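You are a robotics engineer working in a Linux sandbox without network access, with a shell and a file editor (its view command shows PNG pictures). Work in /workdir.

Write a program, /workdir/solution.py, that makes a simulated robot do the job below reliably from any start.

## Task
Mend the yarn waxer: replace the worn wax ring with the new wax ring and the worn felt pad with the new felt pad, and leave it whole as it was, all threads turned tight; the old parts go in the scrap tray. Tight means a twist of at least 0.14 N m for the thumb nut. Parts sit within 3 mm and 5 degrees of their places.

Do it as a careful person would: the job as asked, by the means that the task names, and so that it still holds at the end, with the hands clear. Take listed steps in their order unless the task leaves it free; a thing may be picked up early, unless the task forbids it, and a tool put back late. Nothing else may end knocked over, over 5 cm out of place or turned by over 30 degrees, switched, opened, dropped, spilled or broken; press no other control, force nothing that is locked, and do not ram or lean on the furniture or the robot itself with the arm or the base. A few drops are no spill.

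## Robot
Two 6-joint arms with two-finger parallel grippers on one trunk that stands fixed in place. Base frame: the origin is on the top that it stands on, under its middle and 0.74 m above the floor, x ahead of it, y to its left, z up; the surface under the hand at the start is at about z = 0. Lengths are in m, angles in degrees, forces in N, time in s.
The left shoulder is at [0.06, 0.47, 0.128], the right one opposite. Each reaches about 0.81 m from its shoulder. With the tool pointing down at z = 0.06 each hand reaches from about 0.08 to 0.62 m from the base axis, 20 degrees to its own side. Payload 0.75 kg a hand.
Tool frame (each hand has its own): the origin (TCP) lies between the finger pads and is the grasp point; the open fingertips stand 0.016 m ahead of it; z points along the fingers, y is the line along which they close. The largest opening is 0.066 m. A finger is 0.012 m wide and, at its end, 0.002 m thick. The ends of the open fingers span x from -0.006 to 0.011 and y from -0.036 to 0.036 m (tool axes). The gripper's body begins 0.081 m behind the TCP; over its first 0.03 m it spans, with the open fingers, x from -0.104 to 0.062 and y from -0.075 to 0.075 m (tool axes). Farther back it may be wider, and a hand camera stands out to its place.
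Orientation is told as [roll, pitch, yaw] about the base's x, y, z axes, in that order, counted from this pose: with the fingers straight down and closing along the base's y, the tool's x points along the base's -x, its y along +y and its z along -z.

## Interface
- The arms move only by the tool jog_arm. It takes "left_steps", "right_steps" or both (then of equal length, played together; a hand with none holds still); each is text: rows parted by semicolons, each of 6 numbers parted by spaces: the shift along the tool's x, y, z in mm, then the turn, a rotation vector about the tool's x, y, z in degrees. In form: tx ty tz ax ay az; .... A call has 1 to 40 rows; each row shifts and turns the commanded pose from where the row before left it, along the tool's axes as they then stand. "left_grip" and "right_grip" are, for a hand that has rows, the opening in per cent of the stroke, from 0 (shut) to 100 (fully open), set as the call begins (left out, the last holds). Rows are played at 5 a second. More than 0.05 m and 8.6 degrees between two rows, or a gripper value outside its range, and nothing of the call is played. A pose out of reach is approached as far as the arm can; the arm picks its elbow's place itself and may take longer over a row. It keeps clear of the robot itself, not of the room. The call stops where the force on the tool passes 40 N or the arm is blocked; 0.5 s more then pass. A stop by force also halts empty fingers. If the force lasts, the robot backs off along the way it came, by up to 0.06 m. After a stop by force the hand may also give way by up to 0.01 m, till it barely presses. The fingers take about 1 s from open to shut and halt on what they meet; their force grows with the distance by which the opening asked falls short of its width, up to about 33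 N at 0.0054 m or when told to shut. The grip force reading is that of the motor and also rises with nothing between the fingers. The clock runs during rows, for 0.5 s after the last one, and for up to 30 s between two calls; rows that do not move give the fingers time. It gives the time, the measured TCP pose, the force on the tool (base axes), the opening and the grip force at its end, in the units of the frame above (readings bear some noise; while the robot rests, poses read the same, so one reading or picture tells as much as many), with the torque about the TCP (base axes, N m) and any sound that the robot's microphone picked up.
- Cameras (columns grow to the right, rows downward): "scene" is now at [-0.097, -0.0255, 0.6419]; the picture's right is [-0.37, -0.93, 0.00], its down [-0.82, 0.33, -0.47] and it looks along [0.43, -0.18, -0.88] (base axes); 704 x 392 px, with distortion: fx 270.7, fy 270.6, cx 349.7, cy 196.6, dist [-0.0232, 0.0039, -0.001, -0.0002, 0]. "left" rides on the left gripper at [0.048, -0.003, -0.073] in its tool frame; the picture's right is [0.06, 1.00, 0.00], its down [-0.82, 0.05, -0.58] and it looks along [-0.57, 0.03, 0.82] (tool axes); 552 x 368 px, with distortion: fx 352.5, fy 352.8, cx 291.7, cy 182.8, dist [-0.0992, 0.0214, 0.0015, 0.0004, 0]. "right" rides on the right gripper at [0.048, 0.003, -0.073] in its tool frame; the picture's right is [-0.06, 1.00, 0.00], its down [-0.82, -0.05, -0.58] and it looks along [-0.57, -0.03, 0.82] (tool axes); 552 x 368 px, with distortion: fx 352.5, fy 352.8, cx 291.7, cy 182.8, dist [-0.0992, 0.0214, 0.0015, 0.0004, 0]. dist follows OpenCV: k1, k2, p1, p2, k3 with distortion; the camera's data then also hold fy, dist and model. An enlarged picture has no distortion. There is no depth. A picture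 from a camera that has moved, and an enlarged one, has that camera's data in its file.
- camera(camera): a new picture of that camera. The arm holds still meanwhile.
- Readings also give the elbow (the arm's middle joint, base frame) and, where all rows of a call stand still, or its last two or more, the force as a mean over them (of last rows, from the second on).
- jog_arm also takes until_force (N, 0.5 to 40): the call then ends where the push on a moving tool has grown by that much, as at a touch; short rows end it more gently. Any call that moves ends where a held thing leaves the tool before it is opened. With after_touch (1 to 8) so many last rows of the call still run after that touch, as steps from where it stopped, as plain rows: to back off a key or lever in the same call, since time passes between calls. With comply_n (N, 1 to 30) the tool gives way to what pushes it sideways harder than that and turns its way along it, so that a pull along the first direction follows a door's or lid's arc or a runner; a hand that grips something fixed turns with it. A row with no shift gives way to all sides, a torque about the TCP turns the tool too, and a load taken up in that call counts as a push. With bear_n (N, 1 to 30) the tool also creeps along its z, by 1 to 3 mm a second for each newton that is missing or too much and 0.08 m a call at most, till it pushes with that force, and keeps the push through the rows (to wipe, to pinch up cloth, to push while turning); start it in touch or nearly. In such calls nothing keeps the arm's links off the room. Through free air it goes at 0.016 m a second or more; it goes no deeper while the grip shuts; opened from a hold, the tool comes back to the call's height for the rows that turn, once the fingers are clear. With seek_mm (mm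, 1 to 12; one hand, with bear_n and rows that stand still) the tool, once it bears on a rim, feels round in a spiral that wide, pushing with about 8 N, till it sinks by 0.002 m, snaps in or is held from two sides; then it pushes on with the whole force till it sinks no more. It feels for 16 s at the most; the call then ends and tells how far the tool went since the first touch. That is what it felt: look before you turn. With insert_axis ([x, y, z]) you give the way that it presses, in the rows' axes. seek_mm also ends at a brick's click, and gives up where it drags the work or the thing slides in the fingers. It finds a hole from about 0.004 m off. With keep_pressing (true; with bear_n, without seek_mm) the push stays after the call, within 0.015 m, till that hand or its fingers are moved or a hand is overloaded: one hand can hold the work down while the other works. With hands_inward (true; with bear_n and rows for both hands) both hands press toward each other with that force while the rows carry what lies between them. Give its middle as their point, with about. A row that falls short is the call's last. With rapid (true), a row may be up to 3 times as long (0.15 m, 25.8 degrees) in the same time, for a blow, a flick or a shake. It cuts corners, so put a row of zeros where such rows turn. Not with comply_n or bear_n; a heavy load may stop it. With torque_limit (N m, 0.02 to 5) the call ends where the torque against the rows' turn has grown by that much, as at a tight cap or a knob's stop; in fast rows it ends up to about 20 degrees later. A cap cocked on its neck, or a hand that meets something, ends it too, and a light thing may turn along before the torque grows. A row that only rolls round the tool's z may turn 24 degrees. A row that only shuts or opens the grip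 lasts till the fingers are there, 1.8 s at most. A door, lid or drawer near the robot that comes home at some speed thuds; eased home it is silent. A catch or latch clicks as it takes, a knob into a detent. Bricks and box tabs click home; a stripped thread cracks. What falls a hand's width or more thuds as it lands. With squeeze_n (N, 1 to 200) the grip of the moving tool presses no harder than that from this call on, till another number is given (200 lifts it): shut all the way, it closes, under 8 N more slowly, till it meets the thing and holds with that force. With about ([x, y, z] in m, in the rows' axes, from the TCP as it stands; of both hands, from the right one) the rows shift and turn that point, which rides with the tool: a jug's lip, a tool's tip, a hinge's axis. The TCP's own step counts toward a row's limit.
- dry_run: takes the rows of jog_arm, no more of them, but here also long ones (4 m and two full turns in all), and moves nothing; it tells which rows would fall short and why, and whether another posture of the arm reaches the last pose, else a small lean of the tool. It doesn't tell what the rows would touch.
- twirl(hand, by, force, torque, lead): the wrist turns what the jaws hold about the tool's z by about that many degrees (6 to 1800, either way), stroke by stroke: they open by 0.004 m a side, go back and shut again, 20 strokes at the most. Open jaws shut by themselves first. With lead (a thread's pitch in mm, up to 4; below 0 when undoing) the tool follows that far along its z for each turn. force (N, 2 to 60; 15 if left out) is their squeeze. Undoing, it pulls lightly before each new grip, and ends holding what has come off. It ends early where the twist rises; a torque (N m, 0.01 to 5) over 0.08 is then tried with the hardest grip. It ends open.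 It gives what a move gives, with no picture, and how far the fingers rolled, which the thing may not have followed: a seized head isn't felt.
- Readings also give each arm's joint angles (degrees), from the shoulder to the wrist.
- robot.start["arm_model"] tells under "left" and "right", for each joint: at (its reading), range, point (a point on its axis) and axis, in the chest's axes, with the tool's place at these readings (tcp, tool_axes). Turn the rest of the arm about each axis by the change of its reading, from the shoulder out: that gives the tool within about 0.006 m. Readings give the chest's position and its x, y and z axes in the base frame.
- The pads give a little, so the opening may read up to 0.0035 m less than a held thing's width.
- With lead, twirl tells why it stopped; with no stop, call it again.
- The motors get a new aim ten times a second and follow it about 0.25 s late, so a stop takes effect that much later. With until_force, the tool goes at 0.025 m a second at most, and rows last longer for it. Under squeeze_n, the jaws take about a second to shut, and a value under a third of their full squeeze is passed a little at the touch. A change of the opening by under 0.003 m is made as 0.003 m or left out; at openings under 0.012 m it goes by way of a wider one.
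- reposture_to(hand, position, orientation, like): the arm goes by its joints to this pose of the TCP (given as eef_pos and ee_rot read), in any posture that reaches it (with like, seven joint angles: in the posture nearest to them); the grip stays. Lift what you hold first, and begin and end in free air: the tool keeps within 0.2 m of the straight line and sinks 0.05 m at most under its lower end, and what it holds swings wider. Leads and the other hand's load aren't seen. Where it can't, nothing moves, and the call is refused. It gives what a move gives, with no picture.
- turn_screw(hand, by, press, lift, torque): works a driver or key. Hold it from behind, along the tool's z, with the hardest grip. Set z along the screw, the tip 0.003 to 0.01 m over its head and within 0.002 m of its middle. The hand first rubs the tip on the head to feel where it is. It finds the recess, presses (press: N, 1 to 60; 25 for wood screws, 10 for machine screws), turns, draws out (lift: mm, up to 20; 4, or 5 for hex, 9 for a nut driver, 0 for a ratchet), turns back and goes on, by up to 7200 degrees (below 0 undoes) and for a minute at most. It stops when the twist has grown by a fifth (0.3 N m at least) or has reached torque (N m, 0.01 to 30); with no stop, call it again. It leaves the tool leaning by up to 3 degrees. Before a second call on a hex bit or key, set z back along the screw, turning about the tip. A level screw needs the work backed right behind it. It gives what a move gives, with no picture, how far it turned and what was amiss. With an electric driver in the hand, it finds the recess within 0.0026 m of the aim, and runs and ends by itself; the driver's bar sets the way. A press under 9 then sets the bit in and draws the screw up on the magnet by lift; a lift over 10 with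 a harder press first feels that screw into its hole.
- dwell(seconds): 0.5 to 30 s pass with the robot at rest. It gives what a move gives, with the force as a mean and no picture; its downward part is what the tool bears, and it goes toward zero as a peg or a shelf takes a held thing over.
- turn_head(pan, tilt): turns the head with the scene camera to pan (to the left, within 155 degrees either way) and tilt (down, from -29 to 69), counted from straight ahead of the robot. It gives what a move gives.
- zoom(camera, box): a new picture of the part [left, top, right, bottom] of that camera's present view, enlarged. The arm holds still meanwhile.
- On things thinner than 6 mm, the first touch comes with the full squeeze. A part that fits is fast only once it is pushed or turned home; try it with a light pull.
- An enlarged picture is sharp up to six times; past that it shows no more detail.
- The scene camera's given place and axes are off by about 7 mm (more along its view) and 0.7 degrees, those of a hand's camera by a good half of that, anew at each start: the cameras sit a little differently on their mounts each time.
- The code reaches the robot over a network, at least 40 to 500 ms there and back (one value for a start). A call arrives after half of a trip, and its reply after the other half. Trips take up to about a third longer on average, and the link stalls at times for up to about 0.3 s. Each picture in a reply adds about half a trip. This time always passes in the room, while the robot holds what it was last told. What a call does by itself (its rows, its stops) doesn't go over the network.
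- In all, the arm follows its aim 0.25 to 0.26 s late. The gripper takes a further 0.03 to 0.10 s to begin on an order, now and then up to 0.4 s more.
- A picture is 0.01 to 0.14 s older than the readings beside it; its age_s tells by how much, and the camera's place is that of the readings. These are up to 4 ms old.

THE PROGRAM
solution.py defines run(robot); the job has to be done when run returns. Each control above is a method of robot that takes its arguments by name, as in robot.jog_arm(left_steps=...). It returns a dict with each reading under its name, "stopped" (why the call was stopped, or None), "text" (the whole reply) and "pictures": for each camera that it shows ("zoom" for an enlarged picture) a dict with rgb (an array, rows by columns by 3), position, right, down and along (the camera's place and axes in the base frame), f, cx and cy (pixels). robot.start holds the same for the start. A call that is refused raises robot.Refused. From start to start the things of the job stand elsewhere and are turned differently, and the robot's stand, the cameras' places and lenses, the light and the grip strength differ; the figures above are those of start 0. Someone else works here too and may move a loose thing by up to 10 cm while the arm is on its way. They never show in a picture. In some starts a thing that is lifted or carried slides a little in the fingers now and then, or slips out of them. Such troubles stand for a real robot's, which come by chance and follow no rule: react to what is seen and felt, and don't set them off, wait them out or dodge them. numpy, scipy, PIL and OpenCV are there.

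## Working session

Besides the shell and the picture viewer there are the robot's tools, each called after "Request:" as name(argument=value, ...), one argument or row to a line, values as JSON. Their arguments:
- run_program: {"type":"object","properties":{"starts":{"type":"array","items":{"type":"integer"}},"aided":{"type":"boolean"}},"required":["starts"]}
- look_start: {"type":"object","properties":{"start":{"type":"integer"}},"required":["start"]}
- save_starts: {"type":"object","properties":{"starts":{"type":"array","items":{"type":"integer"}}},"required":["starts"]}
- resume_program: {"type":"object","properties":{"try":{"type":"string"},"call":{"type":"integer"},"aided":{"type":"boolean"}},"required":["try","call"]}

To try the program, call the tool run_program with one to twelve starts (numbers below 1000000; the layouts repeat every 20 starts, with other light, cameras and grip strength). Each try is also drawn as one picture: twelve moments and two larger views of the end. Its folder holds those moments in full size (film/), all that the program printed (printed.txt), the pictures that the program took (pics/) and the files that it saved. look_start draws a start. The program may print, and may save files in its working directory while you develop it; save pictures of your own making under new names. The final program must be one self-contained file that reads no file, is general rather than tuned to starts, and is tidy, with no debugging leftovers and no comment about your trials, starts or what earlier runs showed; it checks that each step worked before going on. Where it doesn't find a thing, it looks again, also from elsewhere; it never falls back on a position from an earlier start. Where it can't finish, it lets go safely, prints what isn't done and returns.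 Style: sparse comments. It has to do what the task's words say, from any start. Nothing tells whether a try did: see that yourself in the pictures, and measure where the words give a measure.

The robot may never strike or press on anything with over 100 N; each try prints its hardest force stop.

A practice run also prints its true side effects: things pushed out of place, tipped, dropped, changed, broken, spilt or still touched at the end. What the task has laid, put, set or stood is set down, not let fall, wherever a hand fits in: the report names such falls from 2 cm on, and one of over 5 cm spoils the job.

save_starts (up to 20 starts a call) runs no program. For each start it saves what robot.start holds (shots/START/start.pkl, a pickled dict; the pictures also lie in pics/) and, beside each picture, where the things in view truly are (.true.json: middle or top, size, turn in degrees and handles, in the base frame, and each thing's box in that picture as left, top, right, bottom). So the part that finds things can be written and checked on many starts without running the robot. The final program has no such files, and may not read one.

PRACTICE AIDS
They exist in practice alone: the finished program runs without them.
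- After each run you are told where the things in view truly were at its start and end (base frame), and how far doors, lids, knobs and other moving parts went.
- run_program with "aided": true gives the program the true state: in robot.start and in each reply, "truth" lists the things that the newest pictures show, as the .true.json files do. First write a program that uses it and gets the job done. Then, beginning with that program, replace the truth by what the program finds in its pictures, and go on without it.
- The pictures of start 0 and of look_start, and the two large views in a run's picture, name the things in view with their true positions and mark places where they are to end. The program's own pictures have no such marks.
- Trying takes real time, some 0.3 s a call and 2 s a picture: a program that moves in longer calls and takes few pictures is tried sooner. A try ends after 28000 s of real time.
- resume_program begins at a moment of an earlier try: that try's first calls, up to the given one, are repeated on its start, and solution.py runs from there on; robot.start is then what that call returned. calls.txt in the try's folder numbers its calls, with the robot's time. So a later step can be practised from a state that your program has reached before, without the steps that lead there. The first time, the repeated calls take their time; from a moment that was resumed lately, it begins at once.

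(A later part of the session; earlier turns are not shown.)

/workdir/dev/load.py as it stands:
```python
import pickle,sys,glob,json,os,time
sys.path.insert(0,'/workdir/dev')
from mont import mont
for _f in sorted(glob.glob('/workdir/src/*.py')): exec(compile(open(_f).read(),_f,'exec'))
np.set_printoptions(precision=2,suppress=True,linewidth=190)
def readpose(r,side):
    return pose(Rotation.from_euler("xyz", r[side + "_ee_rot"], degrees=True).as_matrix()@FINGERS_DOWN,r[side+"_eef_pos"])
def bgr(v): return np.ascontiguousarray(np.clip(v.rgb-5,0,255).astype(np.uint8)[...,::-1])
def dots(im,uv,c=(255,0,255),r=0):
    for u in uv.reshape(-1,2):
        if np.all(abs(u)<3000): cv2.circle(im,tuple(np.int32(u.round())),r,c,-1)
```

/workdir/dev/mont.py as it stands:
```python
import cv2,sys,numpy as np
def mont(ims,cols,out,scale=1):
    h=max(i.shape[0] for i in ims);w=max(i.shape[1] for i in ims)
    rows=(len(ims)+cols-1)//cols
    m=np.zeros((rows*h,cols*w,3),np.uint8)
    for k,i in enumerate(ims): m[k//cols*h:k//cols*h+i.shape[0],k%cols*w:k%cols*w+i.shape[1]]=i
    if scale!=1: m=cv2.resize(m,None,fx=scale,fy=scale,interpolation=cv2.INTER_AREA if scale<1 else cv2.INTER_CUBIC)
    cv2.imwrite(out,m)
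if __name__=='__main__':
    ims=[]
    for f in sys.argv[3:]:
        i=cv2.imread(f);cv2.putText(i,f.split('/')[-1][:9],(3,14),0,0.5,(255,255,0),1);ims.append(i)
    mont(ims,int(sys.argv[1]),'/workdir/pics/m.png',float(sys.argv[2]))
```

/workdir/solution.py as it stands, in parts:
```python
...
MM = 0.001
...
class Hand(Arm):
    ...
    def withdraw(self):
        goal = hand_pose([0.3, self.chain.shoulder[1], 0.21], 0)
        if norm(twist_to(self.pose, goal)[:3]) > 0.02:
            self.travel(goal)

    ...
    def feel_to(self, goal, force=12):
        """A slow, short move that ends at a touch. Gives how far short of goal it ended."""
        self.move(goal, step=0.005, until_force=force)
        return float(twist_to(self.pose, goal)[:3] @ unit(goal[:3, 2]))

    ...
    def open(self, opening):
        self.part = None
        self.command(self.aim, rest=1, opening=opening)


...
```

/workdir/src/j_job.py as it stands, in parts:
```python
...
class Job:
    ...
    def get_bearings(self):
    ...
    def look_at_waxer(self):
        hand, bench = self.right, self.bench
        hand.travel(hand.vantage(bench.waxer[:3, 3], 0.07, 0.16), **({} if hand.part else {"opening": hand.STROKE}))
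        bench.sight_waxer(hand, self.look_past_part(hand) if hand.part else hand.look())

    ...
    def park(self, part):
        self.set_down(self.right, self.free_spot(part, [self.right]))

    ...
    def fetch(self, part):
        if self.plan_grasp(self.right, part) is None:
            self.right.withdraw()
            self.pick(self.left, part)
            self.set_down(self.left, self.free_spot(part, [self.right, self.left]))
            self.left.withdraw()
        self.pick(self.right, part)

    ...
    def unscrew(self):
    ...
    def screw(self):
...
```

```bash
cd /workdir && cat src/h_hand.py src/i_bench.py src/j_job.py
```

```text
SAFE_HEIGHT = 0.155


class Slipped(Trouble):
    """A part has left the fingers."""


class Hand(Arm):
    """An arm with its camera and the part that it holds."""

    def __init__(self, robot, side, error):
        super().__init__(robot, side, error)
        self.told_mount = self.mount = inv(self.read) @ View(robot.start["pictures"][side]).pose
        self.part, self.hold = None, None

    def camera(self):
        return self.pose @ self.mount

    def look(self):
        view = View(self.robot.camera(camera=self.side)["pictures"][self.side])
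        self.read = view.pose @ inv(self.told_mount)
        self.q = self.chain.solve(self.read, self.q)
        view.pose = self.camera()
        for finger in fingers(self.width + (2 * MM if self.part else 0)):
            view.screen(apply(self.pose, finger))
        return view

    def calibrate(self):
        view = self.look()
        view.screens = []
        mount, share = find_mount(view, self.pose, self.width)
        if share > 0.6:
            self.mount = mount
        return share > 0.85

    def solids(self):
        """Convex solids that hold the hand and the arm."""
        elbow, wrist = self.chain.links(self.q)[2][[2, 4]]
        ball = slab(0.055, 0.055, -0.055, 0.055, 0.03)
        hand = np.vstack([hand_underside(self.STROKE), grid(0.085, 0.075, -0.14, 0.1) - [0.02, 0, 0]])
        return [apply(self.pose, hand)] + [np.vstack([ball + a, ball + b]) for a, b in (
            (wrist, apply(self.pose, -0.14 * UP)), (wrist, elbow), (elbow, self.chain.shoulder))]

    def check_hold(self):
        if self.part and self.width < 1.2 * self.part.radius:
            raise Slipped("the %s slipped out of the fingers" % self.part.name)

    def go(self, goal, **options):
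        for _ in range(3):
            stopped = self.move(goal, **options)
            self.check_hold()
            if not stopped or norm(twist_to(self.pose, goal)[:3]) < 4 * MM:
                return
            if "force" in stopped or "blocked" in stopped:
                break
        raise Trouble("the %s hand was stopped on its way: %s" % (self.side, stopped))

    def rise(self, **options):
        if self.pose[2, 3] < SAFE_HEIGHT - 8 * MM:
            self.go(at_height(self.pose, SAFE_HEIGHT), **options)

    def travel(self, goal, **options):
        """Goes up, across over everything, and down to goal."""
        self.rise()
        above = at_height(goal, max(goal[2, 3], SAFE_HEIGHT))
        roll = [wrap(yaw_of(T) - self.bearing(T[:3, 3])) for T in (self.pose, goal)]
        if abs(roll[1] - roll[0]) > 90 * DEG:
            halfway = (self.pose[:3, 3] + above[:3, 3]) / 2
            self.go(hand_pose(halfway, self.bearing(halfway) + np.mean(roll)))
        self.go(above, **options)
        if above[2, 3] > goal[2, 3] + MM:
            self.go(goal, step=0.02)

    def withdraw(self):
        goal = hand_pose([0.3, self.chain.shoulder[1], 0.21], 0)
        if norm(twist_to(self.pose, goal)[:3]) > 0.02:
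            self.travel(goal)

    def vantage(self, target, back, height):
        """A pose that much short of target, from which the camera looks at it."""
        yaw = self.bearing(target)
        back = max(back, norm((target - self.chain.shoulder)[:2]) - 0.54)
        return at_height(hand_pose(target - back * turn(yaw * UP)[:, 0], yaw), height)

    def feel_to(self, goal, force=12):
        """A slow, short move that ends at a touch. Gives how far short of goal it ended."""
        self.move(goal, step=0.005, until_force=force)
        return float(twist_to(self.pose, goal)[:3] @ unit(goal[:3, 2]))

    def grip(self, part, squeeze=16):
        """Felt is only just dented, or its hole would clamp the spindle."""
        self.command(self.aim, rest=2, opening=(2 * part.radius - 2.5 * MM) * part.soft, squeeze_n=200 if part.soft else squeeze)

    def open(self, opening):
        self.part = None
        self.command(self.aim, rest=1, opening=opening)
class Lost(Trouble):
    """A thing is not where it was thought to be."""


class Bench:
    """What lies where on the table, as the cameras tell it."""
    AREA = grid(0.26, 0.52, 0) + [0.3, -0.05, 0]

    def __init__(self, robot):
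        self.robot, self.calibration = robot, Calibration()
        self.right, self.left = (Hand(robot, side, self.calibration.errors[side]) for side in ("right", "left"))
        any_ = [[-9, -9, -9], [9, 9, 9]]
        self.lower_disc = Part("lower disc", 48, 9, 35, 0.7, any_)
        self.old_ring = Part("worn wax ring", 38, 16, 44, 1, any_)
        self.disc = Part("porcelain disc", 48, 9, 60, 0.7, any_)
        self.old_pad = Part("worn felt pad", 32, 9, 69, 0.7, any_, soft=True)
        self.weight = Part("brass weight", 34, 16, 78, 1, any_)
        self.nut = Part("thumb nut", 29.8, 19, 96, 2, any_, hole=0, neck=5)
        self.ring = Part("new wax ring", 38, 16, 44, 1, [[-0.35, 0.22, -0.5], [0.1, 1.0, 1.2]])
        self.pad = Part("new felt pad", 32, 9, 69, 0.7, [[0.4, -0.7, -2.0], [1.8, -0.1, -0.2]], soft=True)
        self.stack = [self.lower_disc, self.old_ring, self.disc, self.old_pad, self.weight, self.nut]
        self.loose = []
        self.head = self.waxer = self.tray = self.board = self.wood = self.strange = None

    def zoom(self, points):
        """An enlarged view of these points from the head."""
        self.head.pose = self.head_camera()
        uv = self.head.pixels(points)
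        low, high = np.clip(uv.min(0), 0, self.head.size - 20), np.clip(uv.max(0), 20, self.head.size)
        view = View(self.robot.zoom(camera="scene", box=[int(v) for v in (*low, *high)])["pictures"]["zoom"])
        view.told = view.pose
        view.pose = nudged(view.told, self.calibration.errors["scene"])
        for solid in self.right.solids() + self.left.solids():
            view.screen(solid)
        return view

    def head_camera(self):
        return nudged(self.head.told, self.calibration.errors["scene"])

    def aim_head(self, pan, tilt):
        self.robot.turn_head(pan=pan, tilt=tilt)
        self.head = View(self.robot.camera(camera="scene")["pictures"]["scene"])
        self.head.told = self.head.pose

    def find_waxer(self):
        view = self.zoom(self.AREA)
        T, score = find_rectangle(from_above(view, greenness(view), PLATE_TOP), PLATE_HALF)
        if score < 0.45:
            raise Lost("the waxer can't be seen")
        self.calibration.place_waxer(T)
        view = self.zoom(apply(T, grid(0.14, 0.08, 0.02)))
        self.sight(view, lambda: nudged(view.told, self.calibration.errors["scene"]), T)

    def sight(self, view, camera, guess=None):
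        reaches = (8, 6, 4, 3, 2) if guess is None else (25, 15, 10, 6, 4, 3, 2)
        T = self.calibration.sight(view, camera, waxer_contours(view, self.stack), reaches, guess)
        if T is None:
            raise Lost("the waxer isn't where it was")
        self.waxer = T

    def sight_waxer(self, hand, view, roughly=False):
        guess = None
        if roughly:
            yaws = self.calibration.state[32] + np.radians([-6, 0, 6])
            evidence = from_above(view, greenness(view), PLATE_TOP)
            guess = find_rectangle(evidence, PLATE_HALF, cells_near(self.waxer[:3, 3], 0.07), yaws)[0]
        self.calibration.loosen_waxer(0.7 * MM, 0.4 * DEG)
        self.sight(view, hand.camera, guess)

    def on_spindle(self, height, yaw=0.0):
        return upright(apply(self.waxer, height * UP), yaw)

    def survey(self):
        """Finds the board, the tray, the bare wood and whatever else stands on the table."""
        view = self.zoom(self.AREA)
        known = cells_in(self.waxer, PLATE_HALF + 5 * MM)
        grey = np.where(known, -1, from_above(view, greyness(view), BOARD_TOP))
        self.board, _ = find_rectangle(grey, BOARD_HALF)
        known |= cells_in(self.board, BOARD_HALF + 5 * MM)
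        self.tray, score = find_rectangle(np.where(known, -1, grey), TRAY_HALF + 2 * MM)
        wood = from_above(view, woodness(view), 0)
        self.wood = wood > 0
        self.strange = (wood < 0) & ~known & ~cells_in(self.tray, TRAY_HALF + 15 * MM)
        return view

    def floor(self):
        """The heights of the surfaces on which a part can lie."""
        heights = np.zeros(CELLS.shape[:2], np.float32)
        heights[cells_in(self.board, BOARD_HALF)] = BOARD_TOP
        heights[cells_in(self.tray, TRAY_HALF)] = TRAY_FLOOR
        heights[cells_in(self.waxer, PLATE_HALF)] = PLATE_TOP
        return heights

    def room(self, but=None, spindle=True):
        """The room over the table. Things unknown, such as the leaflet, are taken to rise steeply from their outline."""
        heights = np.maximum(self.floor(), 2 * CELL * cv2.distanceTransform(np.uint8(self.strange), cv2.DIST_L2, 3) - 0.03)
        rim = cells_in(self.tray, TRAY_HALF + 3 * MM) & ~cells_in(self.tray, TRAY_HALF - 8 * MM)
        things = [(rim, TRAY_RIM), (cells_near(np.zeros(2), 0.06), 0.06), (cells_near(np.zeros(2), 0.03), 1)]
        things += [(cells_near(hand.chain.shoulder, 0.125), 0.14) for hand in (self.right, self.left)]
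        things += [(cells_near(apply(self.waxer, [x, 0, 0]), 0.015), 0.068) for x in (-0.085, 0.085)]
        things += [(cells_near(self.waxer[:3, 3], 0.025), 0.118)] * spindle
        things += [(cells_near(part.middle(), part.radius), apply(part.pose, part.solid)[:, 2].max())
                   for part in self.loose if part is not but and part.pose is not None]
        for cells, height in things:
            heights[cells] = np.maximum(heights[cells], height)
        return Room(heights)

    def find_new(self, view, part):
        evidence = from_above(view, part.likeness(view), 0.02) * ~cells_in(self.waxer, PLATE_HALF)
        T, score = find_rectangle(evidence * (grown(self.strange, 0) == 0), np.full(2, 0.85 * part.radius), yaws=[0])
        if score < 0.3:
            raise Lost("the %s can't be seen" % part.name)
        part.pose = upright(T[:3, 3] + self.floor()[cell_of(T[:3, 3])] * UP)
        self.loose.append(part)

    def refine(self, view, part):
        """Measures a loose part near where it is thought to lie."""
        guess = part.search(view, part.pose, 0.02)
        fit = part.fit(view, part.pose, 0.02, 4 * MM, 1 * DEG, guess)
        if fit.share < 0.6:
            raise Lost("the %s isn't where it was" % part.name)
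        part.pose = fit.pose
        return part.pose
PITCH = 1 * MM
STROKE_TURN = 168 * DEG
YAWS = np.arange(-180, 180, 15) * DEG


def backed(T, up, back=0.0):
    return T @ upright([back, 0, -up])


class Job:
    def __init__(self, robot):
        self.bench = Bench(robot)
        self.right, self.left = self.bench.right, self.bench.left

    def get_bearings(self):
        bench = self.bench
        for hand in (self.right, self.left):
            hand.withdraw()
            hand.calibrate()
        bench.aim_head(-5, 62)
        bench.find_waxer()
        for hand in (self.left, self.right):
            hand.travel(hand.vantage(bench.waxer[:3, 3], 0.11, 0.17))
            bench.sight_waxer(hand, hand.look(), roughly=True)
            hand.withdraw()
        view = bench.survey()
        for part in (bench.ring, bench.pad):
            bench.find_new(view, part)

    @staticmethod
    def natural_hold(part):
        return pose(FINGERS_DOWN, [TIP_MIDDLE, 0, TIPS + part.gap])

    def best_pose(self, hand, room, poses, opening):
        """Of these hand poses the one with most room, and its merit."""
        points = hand_underside(opening)
        best = None, -np.inf
        for T in poses:
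            if hand.reaches(T) and hand.reaches(at_height(T, SAFE_HEIGHT)):
                merit = room.around(apply(T, points)) - 0.6 * abs(wrap(yaw_of(T) - hand.bearing(T[:3, 3])))
                if merit > best[1]:
                    best = T, merit
        return best

    def plan_grasp(self, hand, part):
        poses = [part.pose @ upright(np.zeros(3), yaw) @ inv(self.natural_hold(part)) for yaw in YAWS]
        return self.best_pose(hand, self.bench.room(but=part), poses, 2 * part.radius + 0.016)[0]

    def close_on(self, hand, part, T, grasp, measure):
        hand.go(backed(grasp, part.height + 8 * MM), step=0.015, opening=2 * part.radius + 0.016)
        hold = inv(grasp) @ T
        T = measure(hand.look())
        grasp = T @ inv(hold)
        hand.settle(backed(grasp, part.height + 4 * MM), within=1.2 * MM)
        if hand.feel_to(grasp) > 4 * MM:
            raise Lost("the fingers met something beside the %s" % part.name)
        hand.settle(grasp)
        hand.grip(part)
        hold = inv(hand.pose) @ T
        if abs(hand.width - 2 * part.radius + 2.5 * MM) > 4.5 * MM:
            raise Lost("the fingers missed the %s" % part.name)
        hand.part, hand.hold = part, shifted(hold, [0, -part.middle(hold)[1], 0])

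    def pick(self, hand, part):
        grasp = self.plan_grasp(hand, part)
        hand.travel(backed(grasp, 0.055, 0.02), opening=hand.STROKE)
        hold = inv(grasp) @ part.pose
        self.bench.refine(hand.look(), part)
        self.close_on(hand, part, part.pose, part.pose @ inv(hold), lambda view: self.bench.refine(view, part))
        hand.go(shifted(hand.pose, 0.02 * UP), step=0.01)

    def look_at_waxer(self):
        hand, bench = self.right, self.bench
        hand.travel(hand.vantage(bench.waxer[:3, 3], 0.07, 0.16), **({} if hand.part else {"opening": hand.STROKE}))
        bench.sight_waxer(hand, self.look_past_part(hand) if hand.part else hand.look())

    def look_past_part(self, hand):
        """Measures how the part lies in the fingers, and gives the view with that part screened off."""
        view = hand.look()
        T = hand.pose @ hand.hold
        fit = hand.part.fit(view, T, 2 * MM, 1.5 * MM, 3 * DEG, reaches=(12, 8, 6, 4, 3, 2, 2))
        if fit.share > 0.6:
            hand.hold = inv(hand.pose) @ fit.pose
        view.screen(apply(hand.pose @ hand.hold, hand.part.solid))
        return view

    def hand_over_spindle(self, height):
        """The right hand's pose that has the held part upright on the spindle's line, at this height."""
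        hand = self.right
        now = hand.pose @ hand.hold
        return pose(turn(swing(now[:3, 2], UP)) @ now[:3, :3], apply(self.bench.waxer, height * UP)) @ inv(hand.hold)

    def slide(self, start, end):
        """Takes the held part along the spindle in short steps. Gives the height that it gets to."""
        hand, goal = self.right, self.hand_over_spindle(0)
        for height in np.linspace(start, end, int(abs(end - start) / 0.014) + 2)[1:]:
            stopped = hand.move(shifted(goal, height * self.bench.waxer[:3, 2]), step=0.005, until_force=18)
            hand.check_hold()
            if stopped:
                break
        return (inv(self.bench.waxer) @ hand.pose @ hand.hold)[2, 3]

    def take_off(self, part):
        hand, bench = self.right, self.bench
        self.look_at_waxer()
        T = bench.on_spindle(part.seat, hand.bearing(bench.waxer[:3, 3]))
        grasp = T @ inv(self.natural_hold(part))
        hand.go(at_height(grasp, STUD_TOP + TIPS + 0.02))

        def measure(view):
            bench.sight_waxer(hand, view)
            return bench.on_spindle(part.seat, hand.bearing(bench.waxer[:3, 3]))
        self.close_on(hand, part, T, grasp, measure)
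        if self.slide(part.seat, STUD_TOP + 8 * MM) < STUD_TOP:
            raise Trouble("the %s doesn't come off the spindle" % part.name)
        bench.stack.remove(part)

    def put_on(self, part):
        hand, bench = self.right, self.bench
        self.look_at_waxer()
        hand.go(self.hand_over_spindle(STUD_TOP + 0.02), step=0.02)
        hand.go(self.hand_over_spindle(STUD_TOP + 0.01))
        self.look_past_part(hand)
        hand.settle(self.hand_over_spindle(STUD_TOP + 4 * MM), within=0.6 * MM)
        height = self.slide(STUD_TOP + 4 * MM, part.seat - 1 * MM)
        if height > part.seat + 3 * MM:
            raise Trouble("the %s doesn't go down the spindle" % part.name)
        self.let_go(hand)
        bench.loose.remove(part)
        bench.stack.append(part)

    def let_go(self, hand):
        hand.open(2 * hand.part.radius + 0.012)
        hand.go(backed(hand.pose, 0.02), step=0.01)
        hand.rise()

    def free_spot(self, part, hands):
        """A place on bare wood where these hands can set the part down and take it up."""
        bench = self.bench
        room, points = bench.room(but=part), hand_underside(2 * part.radius + 0.016)
        bare = grown(~bench.wood | (room.maps[..., 0] > 0), part.radius + 0.015) == 0
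        reach = [np.linalg.norm(CELLS - hand.chain.shoulder[:2], axis=2) for hand in (self.right, self.left)]
        usable = bare & (CELLS[..., 0] > 0.03)
        for distance in reach[:len(hands)]:
            usable &= (distance > 0.24) & (distance < 0.55)
        spots = CELLS[::4, ::4][usable[::4, ::4]]
        if not len(spots):
            raise Trouble("there is no free place for the %s" % part.name)
        spots = np.c_[spots, np.zeros(len(spots))]
        merit = -8 * np.linalg.norm(spots - bench.waxer[:3, 3], axis=1)
        if len(hands) == 1:
            merit -= 3 * (reach[1][cell_of(spots)] < 0.62)
        for hand in hands:
            bearing, best = np.arctan2(*(spots - hand.chain.shoulder).T[1::-1]), -np.inf
            for yaw in YAWS[::2]:
                T = upright(np.zeros(3), yaw) @ inv(self.natural_hold(part))
                best = np.maximum(best, room.around(apply(T, points) + spots[:, None]) - 0.6 * abs(wrap(yaw - bearing)))
            merit += best
        return spots[merit.argmax()]

    def set_down(self, hand, spot):
        part = hand.part
        poses = [upright(spot, yaw) @ inv(hand.hold) for yaw in YAWS]
        goal, _ = self.best_pose(hand, self.bench.room(but=part), poses, 2 * part.radius + 0.012)
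        T = goal @ hand.hold
        hand.travel(shifted(goal, 0.035 * UP))
        self.look_past_part(hand)
        goal = T @ inv(hand.hold)
        hand.go(shifted(goal, 8 * MM * UP), step=0.01)
        hand.settle(shifted(goal, 6 * MM * UP), within=1.5 * MM)
        hand.feel_to(shifted(goal, -3 * MM * UP), force=8)
        part.pose = upright((hand.pose @ hand.hold)[:3, 3])
        if part not in self.bench.loose:
            self.bench.loose.append(part)
        self.let_go(hand)

    def park(self, part):
        self.set_down(self.right, self.free_spot(part, [self.right]))

    def scrap(self, part):
        bench = self.bench
        side = 1 if part is bench.old_pad else -1
        self.set_down(self.right, apply(bench.tray, [side * 0.023, 0, TRAY_FLOOR]))

    def fetch(self, part):
        if self.plan_grasp(self.right, part) is None:
            self.right.withdraw()
            self.pick(self.left, part)
            self.set_down(self.left, self.free_spot(part, [self.right, self.left]))
            self.left.withdraw()
        self.pick(self.right, part)

    def stroke_middle(self):
        """The yaw about which the right hand has most room to turn the nut."""
        hand, room = self.right, self.bench.room(spindle=False)
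        centre, points = apply(self.bench.waxer, 0.112 * UP), hand_underside(0.045)
        bearing = hand.bearing(centre)
        sweep = np.linspace(-0.5, 0.5, 13) * STROKE_TURN

        def merit(middle):
            rooms = [room.around(apply(hand_pose(centre, middle + yaw), points)) for yaw in sweep]
            return min(rooms) - abs(middle - bearing + 25 * DEG)
        return max(bearing + np.arange(-60, 61, 10) * DEG, key=merit)

    def grip_nut(self, height, yaw):
        hand, nut = self.right, self.bench.nut
        T = self.bench.on_spindle(height, yaw)
        grasp = T @ pose(FINGERS_DOWN, (TIPS + nut.gap) * UP)
        if hand.pose[2, 3] > grasp[2, 3] + 0.01:
            hand.travel(backed(grasp, 0.026), opening=0.046)
            hand.settle(backed(grasp, 0.022), within=1.2 * MM)
            hand.feel_to(grasp)
        else:
            hand.roll(wrap(yaw_of(hand.pose) - hand.bearing(T[:3, 3])) - wrap(yaw - hand.bearing(T[:3, 3])), spin=22 * DEG)
        hand.settle(grasp, within=1 * MM, tries=4)
        hold = inv(hand.pose) @ T
        hand.grip(nut, 200)
        if abs(hand.width - 2 * nut.radius + 1.5 * MM) > 3.5 * MM:
            raise Lost("the fingers missed the thumb nut")
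        hand.part, hand.hold = nut, shifted(hold, [0, -hold[1, 3], 0])

    def nut_lifts(self):
        """Tries the held nut with a light pull."""
        hand, start = self.right, self.right.pose
        hand.move(shifted(start, 5 * MM * UP), step=0.003, until_force=20)
        if hand.pose[2, 3] - start[2, 3] > 2.5 * MM:
            return True
        hand.move(start, step=0.003, until_force=30)
        return False

    def unscrew(self):
        hand, bench, nut = self.right, self.bench, self.bench.nut
        self.look_at_waxer()
        middle, height, rise = self.stroke_middle(), nut.seat, PITCH * STROKE_TURN / (2 * np.pi)
        for stroke in range(30):
            self.grip_nut(height, middle - STROKE_TURN / 2)
            hand.roll(-STROKE_TURN, -rise, spin=8 * DEG if stroke == 0 else 21 * DEG)
            height = min(height + rise, nut.seat + 6.5 * MM)
            if stroke >= 12 and self.nut_lifts():
                if self.slide(height + 4 * MM, STUD_TOP + 8 * MM) > STUD_TOP:
                    bench.stack.remove(nut)
                    return
            hand.open(0.042)
        raise Trouble("the thumb nut doesn't come off")

    def screw(self):
        hand, bench, nut = self.right, self.bench, self.bench.nut
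        self.look_at_waxer()
        middle, rise = self.stroke_middle(), PITCH * STROKE_TURN / (2 * np.pi)
        hand.go(self.hand_over_spindle(STUD_TOP + 0.02), step=0.02)
        hand.go(self.hand_over_spindle(STUD_TOP + 0.01))
        self.look_past_part(hand)
        hand.settle(self.hand_over_spindle(STUD_TOP + 3 * MM), within=0.4 * MM, tries=10)
        height = self.slide(STUD_TOP + 3 * MM, nut.seat + 5 * MM)
        if height > nut.seat + 9 * MM:
            raise Trouble("the thumb nut doesn't go on the stud")
        height = nut.seat + 6.5 * MM
        bench.loose.remove(nut)
        bench.stack.append(nut)
        for stroke in range(20):
            hand.open(0.042)
            self.grip_nut(height, middle + STROKE_TURN / 2)
            hand.move(shifted(hand.pose, -1 * MM * UP), until_force=10)
            if hand.roll(STROKE_TURN, rise, spin=(21 if stroke < 10 else 8) * DEG, torque_limit=0.12):
                break
            height = max(height - rise, nut.seat)
        for _ in range(8):
            hand.roll(4 * DEG, rest=1)
            if abs(hand.twist) > 0.26:
                break
        self.let_go(hand)

    def mend(self):
        bench = self.bench
        self.get_bearings()
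        self.unscrew()
        self.park(bench.nut)
        for part in (bench.weight, bench.disc):
            self.take_off(part)
            self.park(part)
        bench.stack.remove(bench.old_pad)
        bench.old_pad.pose = shifted(bench.disc.pose, 9 * MM * UP)
        self.pick(self.right, bench.old_pad)
        self.scrap(bench.old_pad)
        self.take_off(bench.old_ring)
        self.scrap(bench.old_ring)
        for part in (bench.ring, bench.disc, bench.pad, bench.weight):
            self.fetch(part)
            self.put_on(part)
        self.fetch(bench.nut)
        self.screw()
        self.look_at_waxer()
        self.right.withdraw()


def run(robot):
    Job(robot).mend()
```

```bash
cd /workdir && cat dev/tail.py dev/common.py dev/v1.py dev/v3.py dev/show.sh
```

```text
# ---- development logging, not part of the solution ----
import pickle as _pickle, traceback as _tb, time as _time
np.set_printoptions(precision=1, suppress=True, linewidth=200)
_LOG = []
_OUT = open("log.txt", "w")
def _say(*a): print(*a, file=_OUT, flush=True)
class _Spy:
    def __init__(s, robot): s.r, s.start, s.Refused, s.n, s.truth = robot, robot.start, robot.Refused, 0, {}; s.keep(robot.start)
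    def keep(s, reply):
        for t in reply.get("truth") or []:
            if "centre" in t: s.truth[t["name"] + (" L" if t["name"] == "porcelain disc" and abs(t["centre"][2] - .039) < .002 else "")] = t
    def __getattr__(s, name):
        def call(**k):
            s.n += 1
            reply = getattr(s.r, name)(**k); s.keep(reply); s.last = reply
            if name == "jog_arm":
                side = "right" if "right_steps" in k else "left"
                rows = np.array([r.split() for r in k[side + "_steps"].split(";")], float)
                _say("   #%d %s" % (s.n, side[0]), rows.sum(0), {a: round(b, 2) for a, b in k.items() if "steps" not in a} or "", "p", np.array(reply[side + "_eef_pos"]) * 1e3,
                     "F", np.array(reply[side + "_ft_force"]), "tz %.2f w %.1f/%.1f" % (reply[side + "_wrist_torque"][2], reply[side + "_gripper_width"] * 1e3, reply[side + "_gripper_force"]),
                     ("STOP " + reply["stopped"][:90]) if reply["stopped"] else "", "".join(" SOUND " + l for l in reply["text"].split("\n") if "sound" in l.lower() or "heard" in l.lower()))
            if name in ("camera", "zoom"): s.pic = list(reply["pictures"].values())[0]; s.picn = s.n; _say("   #%d" % s.n, name, k)
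            return reply
        return call
def _wrap(cls, name, after=None):
    f = getattr(cls, name)
    def g(self, *a, **k):
        if not after: _say(name, *[getattr(x, "name", getattr(x, "side", "")) for x in a], "(after #%d)" % _SPY.n)
        r = f(self, *a, **k)
        if after: after(self, r, *a, **k)
        return r
    setattr(cls, name, g)
def _fit(self, fit, view, T, *a, **k):
    t = twist_to(T, fit.pose)
    _say("  fit", self.name, "at", fit.pose[:3, 3] * 1e3, "moved", t[:3] * 1e3, np.degrees(t[3:5]), "share %.2f" % fit.share)
    _LOG.append(dict(kind="part", n=_SPY.picn, pic=_SPY.pic, pose=view.pose, screens=list(view.screens), name=self.name, T=T, fit=fit.pose, args=a, truth=dict(_SPY.truth),
                     hands={h.side: (h.pose, h.width, getattr(h.part, "name", None)) for h in (_JOB.right, _JOB.left)}))
def _sight(self, r, view, *a, **k):
    _say("  waxer", self.waxer[:3, 3] * 1e3, "tilt %.2f" % np.degrees(tilt_of(self.waxer)), "errR", np.degrees(self.right.error[:6]))
    _LOG.append(dict(kind="waxer", n=_SPY.picn, pic=_SPY.pic, pose=view.pose, screens=list(view.screens), T=self.waxer, stack=[p.name for p in self.stack], truth=dict(_SPY.truth)))
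def _move(self, r, goal, **k):
    _say("        miss", twist_to(goal, self.pose)[:3] * 1e3, "lag", np.degrees(self.lag)[:5].round(2).tolist(), "s", self.strain[:5])
_wrap(Arm, "move", _move)
_wrap(Part, "fit", _fit); _wrap(Bench, "sight", _sight)
for _n in [n for n, f in vars(Job).items() if callable(f) and n[0] != "_" and n not in ("natural_hold", "best_pose", "hand_over_spindle", "plan_grasp")]: _wrap(Job, _n)
_init = Job.__init__
def _init2(self, robot):
    global _JOB
    _JOB = self; _init(self, robot)
Job.__init__ = _init2
_run = run
def run(robot):
    global _SPY
    _SPY = _Spy(robot)
    try: _run(_SPY)
    except Exception: _say(_tb.format_exc()); print(_tb.format_exc().strip().split("\n")[-1][-200:], "after", _SPY.n)
    _pickle.dump(_LOG, open("log.pkl", "wb"))
exec(open('/workdir/dev/load.py').read())
def mkparts():
    st=pickle.load(open('/workdir/shots/0/start.pkl','rb'))
    class Rb: start=st
    b=Bench(Rb)
    return b,{p.name:p for p in vars(b).values() if isinstance(p,Part)}
B,P=mkparts()
TN={"new wax ring":"wax ring","new felt pad":"felt pad"}
def load(run): return pickle.load(open('/workdir/runs/%s/log.pkl'%run,'rb'))
def viewof(e):
    v=View(e['pic']); v.pose=e['pose'].copy(); v.screens=list(e['screens']); return v
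def truebottom(e,name):
    t=e['truth'].get(TN.get(name,name))
    if t is None: return np.full(3,np.nan)
    return np.array(t['centre'])-[0,0,t['size'][2]/2]
exec(open('/workdir/dev/common.py').read())
# v1.py cols size run:n,n,n ...
cols,S=int(sys.argv[1]),int(sys.argv[2]); ims=[]
for arg in sys.argv[3:]:
  run,sel=arg.split(':')
  for e in load(run):
    if e['kind']!='part' or not (str(e['n']) in sel.split(',') or sel in e['name']): continue
    v=viewof(e); p=P[e['name']]; im=(255*(bgr(v)/255.)**0.8).astype(np.uint8)
    uv=v.pixels(apply(e['fit'],p.solid)); c=(uv.min(0)+uv.max(0))/2; s=S/(1.5*np.ptp(uv,axis=0).max())
    M=np.array([[s,0,S/2-s*c[0]],[0,s,S/2-s*c[1]]]); im=cv2.warpAffine(im,M,(S,S),flags=cv2.INTER_CUBIC)
    for T,col in((e['T'],(0,255,255)),(e['fit'],(255,0,255))):
        for _,pts,_ in p.contours(v)(T,2): dots(im,v.pixels(pts)*s+M[:,2],col,1)
    cv2.putText(im,'%s %d'%(run[-3:],e['n']),(3,14),0,.5,(255,255,0),1); ims.append(im)
    print(e['n'],e['name'],'fit',e['fit'][:3,3]*1e3,'fit-true',(e['fit'][:3,3]-truebottom(e,e['name']))*1e3,'tilt %.1f'%np.degrees(tilt_of(e['fit'])))
mont(ims,cols,'pics/m.png')
exec(open('/workdir/dev/common.py').read())
for run in sys.argv[1:]:
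  L=load(run)
  for e in L:
    if e['kind']=='part':
        print(e['n'],'  ',e['name'],'fit',e['fit'][:3,3]*1e3,'fit-true',(e['fit'][:3,3]-truebottom(e,e['name']))*1e3,'tilt %.1f'%np.degrees(tilt_of(e['fit'])),[h[2] for h in e['hands'].values()])
        continue
    if e['pose'][2,3]>0.5: continue
    v=viewof(e); st=[P[n] for n in e['stack']]
    c=waxer_contours(v,st); sp=variances([8*MM]*3,[0.05*DEG]*2,2*DEG)
    out=[]
    for f in (lambda T,r:c(T,r)[:1],lambda T,r:c(T,r)[1:]):
        F=Fit(v,e['T'],sp,f,(4,3,2,2)); out+=[F.twist[:3]*1e3,F.count]
    F=Fit(v,e['T'],variances([8*MM]*3,[2*DEG]*3),c,(4,3,2,2))
    print(e['n'],'cam z %.0f'%(e['pose'][2,3]*1e3),'plate',*out[:2],'stack',*out[2:],'free tilt',np.degrees(F.twist[3:5]),'wax-true',(e['T'][:2,3]-e['truth']['yarn waxer']['centre'][:2])*1e3)
#!/bin/bash
# show.sh RUN FROM TO : log lines between two call numbers, compacted
python3 - "$@" <<'P'
import sys,re
L=open('/workdir/runs/%s/log.txt'%sys.argv[1]).read().replace('\n        miss',' miss').split('\n')
a,b=int(sys.argv[2]),int(sys.argv[3]);n=0
for l in L:
    m=re.match(r'   #(\d+)',l)
    if m:n=int(m.group(1))
    if a<=n<=b and not l.startswith(('  File','    ','Trace')):
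        if len(sys.argv)<5: l=re.sub(r' lag .*','',l)
        l=re.sub(r'\s+',' ',l).replace('[ ','[').replace('. ',' ').replace("'",'').replace('until_force','uf').replace('right_grip','g').replace('left_grip','g').replace('squeeze_n','sq').replace('stopped in row','row').replace('the force on the tool changed by as much as was asked','touch')
        print(l[:230])
P
```

View /workdir/start0/pics/000_scene.png

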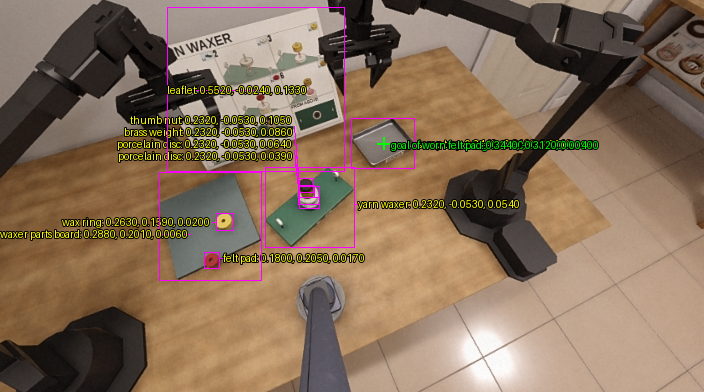

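```bash
cd /workdir && cat layouts.txt | head -60; cat dev/load.py; ls runs runs/023_start0; nproc
```

```text
--- 0 [0.3363, 0.1042, 0.2389] [0.35, -0.2273, 0.2407] [-22.0, 62.1] [-0.097  -0.0255  0.6419] [0.06, 0.47, 0.0]
    yarn waxer [0.232, -0.053, 0.054] [0.22, 0.1, 0.108] -66.0
    porcelain disc [0.232, -0.053, 0.039] [0.048, 0.048, 0.009] -66.0
    wax ring [0.263, 0.159, 0.02] [0.038, 0.038, 0.016] 143.0
    porcelain disc [0.232, -0.053, 0.064] [0.048, 0.048, 0.009] -66.0
    felt pad [0.18, 0.205, 0.017] [0.032, 0.032, 0.009] -45.0
    brass weight [0.232, -0.053, 0.086] [0.034, 0.034, 0.016] -66.0
    thumb nut [0.232, -0.053, 0.105] [0.03, 0.03, 0.019] -66.0
    scrap tray [0.344, -0.312, 0.011] [0.15, 0.12, 0.022] -83.0
    waxer parts board [0.288, 0.201, 0.006] [0.2, 0.22, 0.012] -84.0
    leaflet [0.552, -0.024, 0.133] [0.42, 0.193, 0.265] -87.0
--- 1 [0.3477, 0.058, 0.2384] [0.3111, -0.2792, 0.2981] [-16.1, 65.5] [-0.099  -0.0177  0.6381] [0.06, 0.47, 0.0]
    yarn waxer [0.156, -0.09, 0.054] [0.22, 0.1, 0.108] -99.0
    porcelain disc [0.156, -0.09, 0.039] [0.048, 0.048, 0.009] -99.0
    wax ring [0.133, 0.153, 0.02] [0.038, 0.038, 0.016] -90.0
    porcelain disc [0.156, -0.09, 0.064] [0.048, 0.048, 0.009] -99.0
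    felt pad [0.214, 0.185, 0.017] [0.032, 0.032, 0.009] -132.0
    brass weight [0.156, -0.09, 0.086] [0.034, 0.034, 0.016] -99.0
    thumb nut [0.156, -0.09, 0.105] [0.03, 0.03, 0.019] -99.0
    leaflet [0.502, -0.116, 0.133] [0.42, 0.193, 0.265] -92.0
    waxer parts board [0.229, 0.171, 0.006] [0.2, 0.22, 0.012] -101.0
    scrap tray [0.218, -0.33, 0.011] [0.15, 0.12, 0.022] -60.0
--- 2 [0.346, 0.0662, 0.2389] [0.354, -0.2209, 0.2406] [-19.3, 57.6] [-0.0905 -0.0245  0.6475] [0.06, 0.47, 0.0]
    yarn waxer [0.307, -0.087, 0.054] [0.22, 0.1, 0.108] -93.0
    porcelain disc [0.307, -0.087, 0.039] [0.048, 0.048, 0.009] -93.0
    wax ring [0.265, 0.207, 0.02] [0.038, 0.038, 0.016] -88.0
    porcelain disc [0.307, -0.087, 0.064] [0.048, 0.048, 0.009] -93.0
    felt pad [0.197, 0.245, 0.017] [0.032, 0.032, 0.009] 179.0
    brass weight [0.307, -0.087, 0.086] [0.034, 0.034, 0.016] -93.0
    thumb nut [0.307, -0.087, 0.105] [0.03, 0.03, 0.019] -93.0
    worn wax ring [0.307, -0.087, 0.052] [0.038, 0.038, 0.016] -93.0
    worn felt pad [0.307, -0.087, 0.073] [0.032, 0.032, 0.009] -93.0
    leaflet [0.518, -0.152, 0.133] [0.42, 0.193, 0.265] -100.0
    scrap tray [0.285, -0.337, 0.011] [0.15, 0.12, 0.022] -95.0
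    waxer parts board [0.272, 0.242, 0.006] [0.2, 0.22, 0.012] -98.0
--- 3 [0.3953, 0.4709, 0.2032] [0.2733, -0.3175, 0.3636] [-28.6, 67.3] [-0.1064 -0.0292  0.6362] [0.06, 0.47, 0.0]
    yarn waxer [0.219, -0.12, 0.054] [0.22, 0.1, 0.108] -106.0
    porcelain disc [0.219, -0.12, 0.039] [0.048, 0.048, 0.009] -106.0
    wax ring [0.17, 0.129, 0.02] [0.038, 0.038, 0.016] 136.0
    porcelain disc [0.219, -0.12, 0.064] [0.048, 0.048, 0.009] -106.0
    felt pad [0.262, 0.141, 0.017] [0.032, 0.032, 0.009] 138.0
    brass weight [0.219, -0.12, 0.086] [0.034, 0.034, 0.016] -106.0
    thumb nut [0.219, -0.12, 0.105] [0.03, 0.03, 0.019] -106.0
    scrap tray [0.218, -0.345, 0.011] [0.15, 0.12, 0.022] -83.0
    leaflet [0.431, -0.123, 0.133] [0.42, 0.193, 0.265] -90.0
    waxer parts board [0.198, 0.15, 0.006] [0.2, 0.22, 0.012] -89.0
--- 4 [0.2749, 0.0867, 0.277] [0.3088, -0.1705, 0.2405] [7.2, 53.0] [-0.0816  0.0099  0.6537] [0.06, 0.47, 0.0]
    yarn waxer [0.247, -0.046, 0.054] [0.22, 0.1, 0.108] -107.0
    porcelain disc [0.247, -0.046, 0.039] [0.048, 0.048, 0.009] -107.0
    wax ring [0.167, 0.246, 0.02] [0.038, 0.038, 0.016] 174.0
    porcelain disc [0.247, -0.046, 0.064] [0.048, 0.048, 0.009] -107.0
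    felt pad [0.215, 0.211, 0.017] [0.032, 0.032, 0.009] -118.0
    brass weight [0.247, -0.046, 0.086] [0.034, 0.034, 0.016] -107.0
    thumb nut [0.247, -0.046, 0.105] [0.03, 0.03, 0.019] -107.0
    worn felt pad [0.247, -0.046, 0.073] [0.032, 0.032, 0.009] -107.0
    leaflet [0.478, -0.033, 0.133] [0.42, 0.193, 0.265] -92.0
    scrap tray [0.246, -0.34, 0.011] [0.15, 0.12, 0.022] -95.0
    waxer parts board [0.231, 0.206, 0.006] [0.2, 0.22, 0.012] -96.0
--- 5 [0.3559, 0.2187, 0.2398] [0.3288, -0.1281, 0.2399] [-0.1, 52.6] [-8.050e-02 -2.000e-04  6.542e-01] [0.06, 0.47, 0.0]
    yarn waxer [0.26, 0.006, 0.054] [0.22, 0.1, 0.108] -71.0
import pickle,sys,glob,json,os,time
sys.path.insert(0,'/workdir/dev')
from mont import mont
for _f in sorted(glob.glob('/workdir/src/*.py')): exec(compile(open(_f).read(),_f,'exec'))
np.set_printoptions(precision=2,suppress=True,linewidth=190)
def readpose(r,side):
    return pose(Rotation.from_euler("xyz", r[side + "_ee_rot"], degrees=True).as_matrix()@FINGERS_DOWN,r[side+"_eef_pos"])
def bgr(v): return np.ascontiguousarray(np.clip(v.rgb-5,0,255).astype(np.uint8)[...,::-1])
def dots(im,uv,c=(255,0,255),r=0):
    for u in uv.reshape(-1,2):
        if np.all(abs(u)<3000): cv2.circle(im,tuple(np.int32(u.round())),r,c,-1)
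runs:
002_start1
003_start15
004_start0
005_start0
006_start0
007_start0
008_start13
009_start0
010_start0
011_start0
012_start13
013_start0
013_start2
013_start4
013_start7
014_start0
014_start13
015_start0
016_start10
016_start12
016_start13
016_start3
016_start5
016_start6
017_start0
018_start0
019_start0
020_start0
021_start0
022_start0
022_start2
023_start0
023_start1
024_start0
025_start0
026_start15

runs/023_start0:
calls.txt
film
film.png
log.pkl
log.txt
pics
printed.txt
solution.py
2
```

```bash
cd /workdir && cat > build.sh <<'E'
#!/bin/bash
cd /workdir
python3 - "$@" <<'P'
import glob,sys
s="\n\n".join(open(f).read().strip("\n")+"\n" for f in sorted(glob.glob("src/*.py")))
if "final" not in sys.argv:
    for f in sys.argv[1:]: s+="\n\n"+open(f).read()
    s+=open("dev/tail.py").read()
open("solution.py","w").write(s);compile(s,"s","exec");print(len(s.splitlines()),"lines")
P
E
cat > dev/x_screw.py <<'E'
def _mend(self):
    bench = self.bench
    self.get_bearings()
    self.unscrew()
    self.park(bench.nut)
    self.fetch(bench.nut)
    self.screw()
    self.look_at_waxer()
    self.right.withdraw()
Job.mend = _mend
E
python3 - <<'E'
import re
p='/workdir/src/j_job.py'; s=open(p).read()
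s=s.replace("if hand.feel_to(grasp) > 4 * MM:","if hand.feel_to(grasp) > 6 * MM:")
open(p,'w').write(s)
E
./build.sh dev/x_screw.py
```

```text
1242 lines
```

Request:
run_program(
  starts=[1],
  aided=true,
)

```text
start 1: the program ran to its end; ended at 237 s after 142 calls; force stops 0; side effects: waxer nut is still touched; picture: runs/027_start1/film.png
truly, at the start (base frame, m): yarn waxer middle [0.156, -0.09, 0.054], turned -99.0 degrees; porcelain disc middle [0.156, -0.09, 0.039], turned -99.0 degrees; wax ring middle [0.133, 0.153, 0.02], turned -90.0 degrees; porcelain disc middle [0.156, -0.09, 0.064], turned -99.0 degrees; felt pad middle [0.214, 0.185, 0.017], turned -132.0 degrees; brass weight middle [0.156, -0.09, 0.086], turned -99.0 degrees; thumb nut middle [0.156, -0.09, 0.105], turned -99.0 degrees; scrap tray top [0.218, -0.33, 0.004], turned -60.0 degrees; leaflet middle [0.502, -0.116, 0.133], turned -92.0 degrees; waxer parts board middle [0.229, 0.171, 0.006], turned -101.0 degrees; scrap tray middle [0.218, -0.33, 0.011], turned -60.0 degrees
truly, at the end (base frame, m): yarn waxer middle [0.156, -0.091, 0.054], turned -99.0 degrees; porcelain disc middle [0.156, -0.091, 0.039], turned -99.0 degrees; wax ring middle [0.133, 0.153, 0.02], turned -90.0 degrees; porcelain disc middle [0.156, -0.091, 0.064], turned -99.0 degrees; felt pad middle [0.214, 0.185, 0.017], turned -132.0 degrees; brass weight middle [0.156, -0.091, 0.086], turned -99.0 degrees; thumb nut middle [0.157, -0.089, 0.116], turned -149.0 degrees; worn wax ring middle [0.156, -0.091, 0.052], turned -99.0 degrees; worn felt pad middle [0.156, -0.091, 0.073], turned -99.0 degrees; scrap tray top [0.218, -0.33, 0.004], turned -60.0 degrees; scrap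 tray middle [0.218, -0.33, 0.011], turned -60.0 degrees; waxer parts board middle [0.229, 0.171, 0.006], turned -101.0 degrees; leaflet middle [0.502, -0.116, 0.133], turned -92.0 degrees
<run_path>.Trouble: the thumb nut doesn't go on the stud after 142
```

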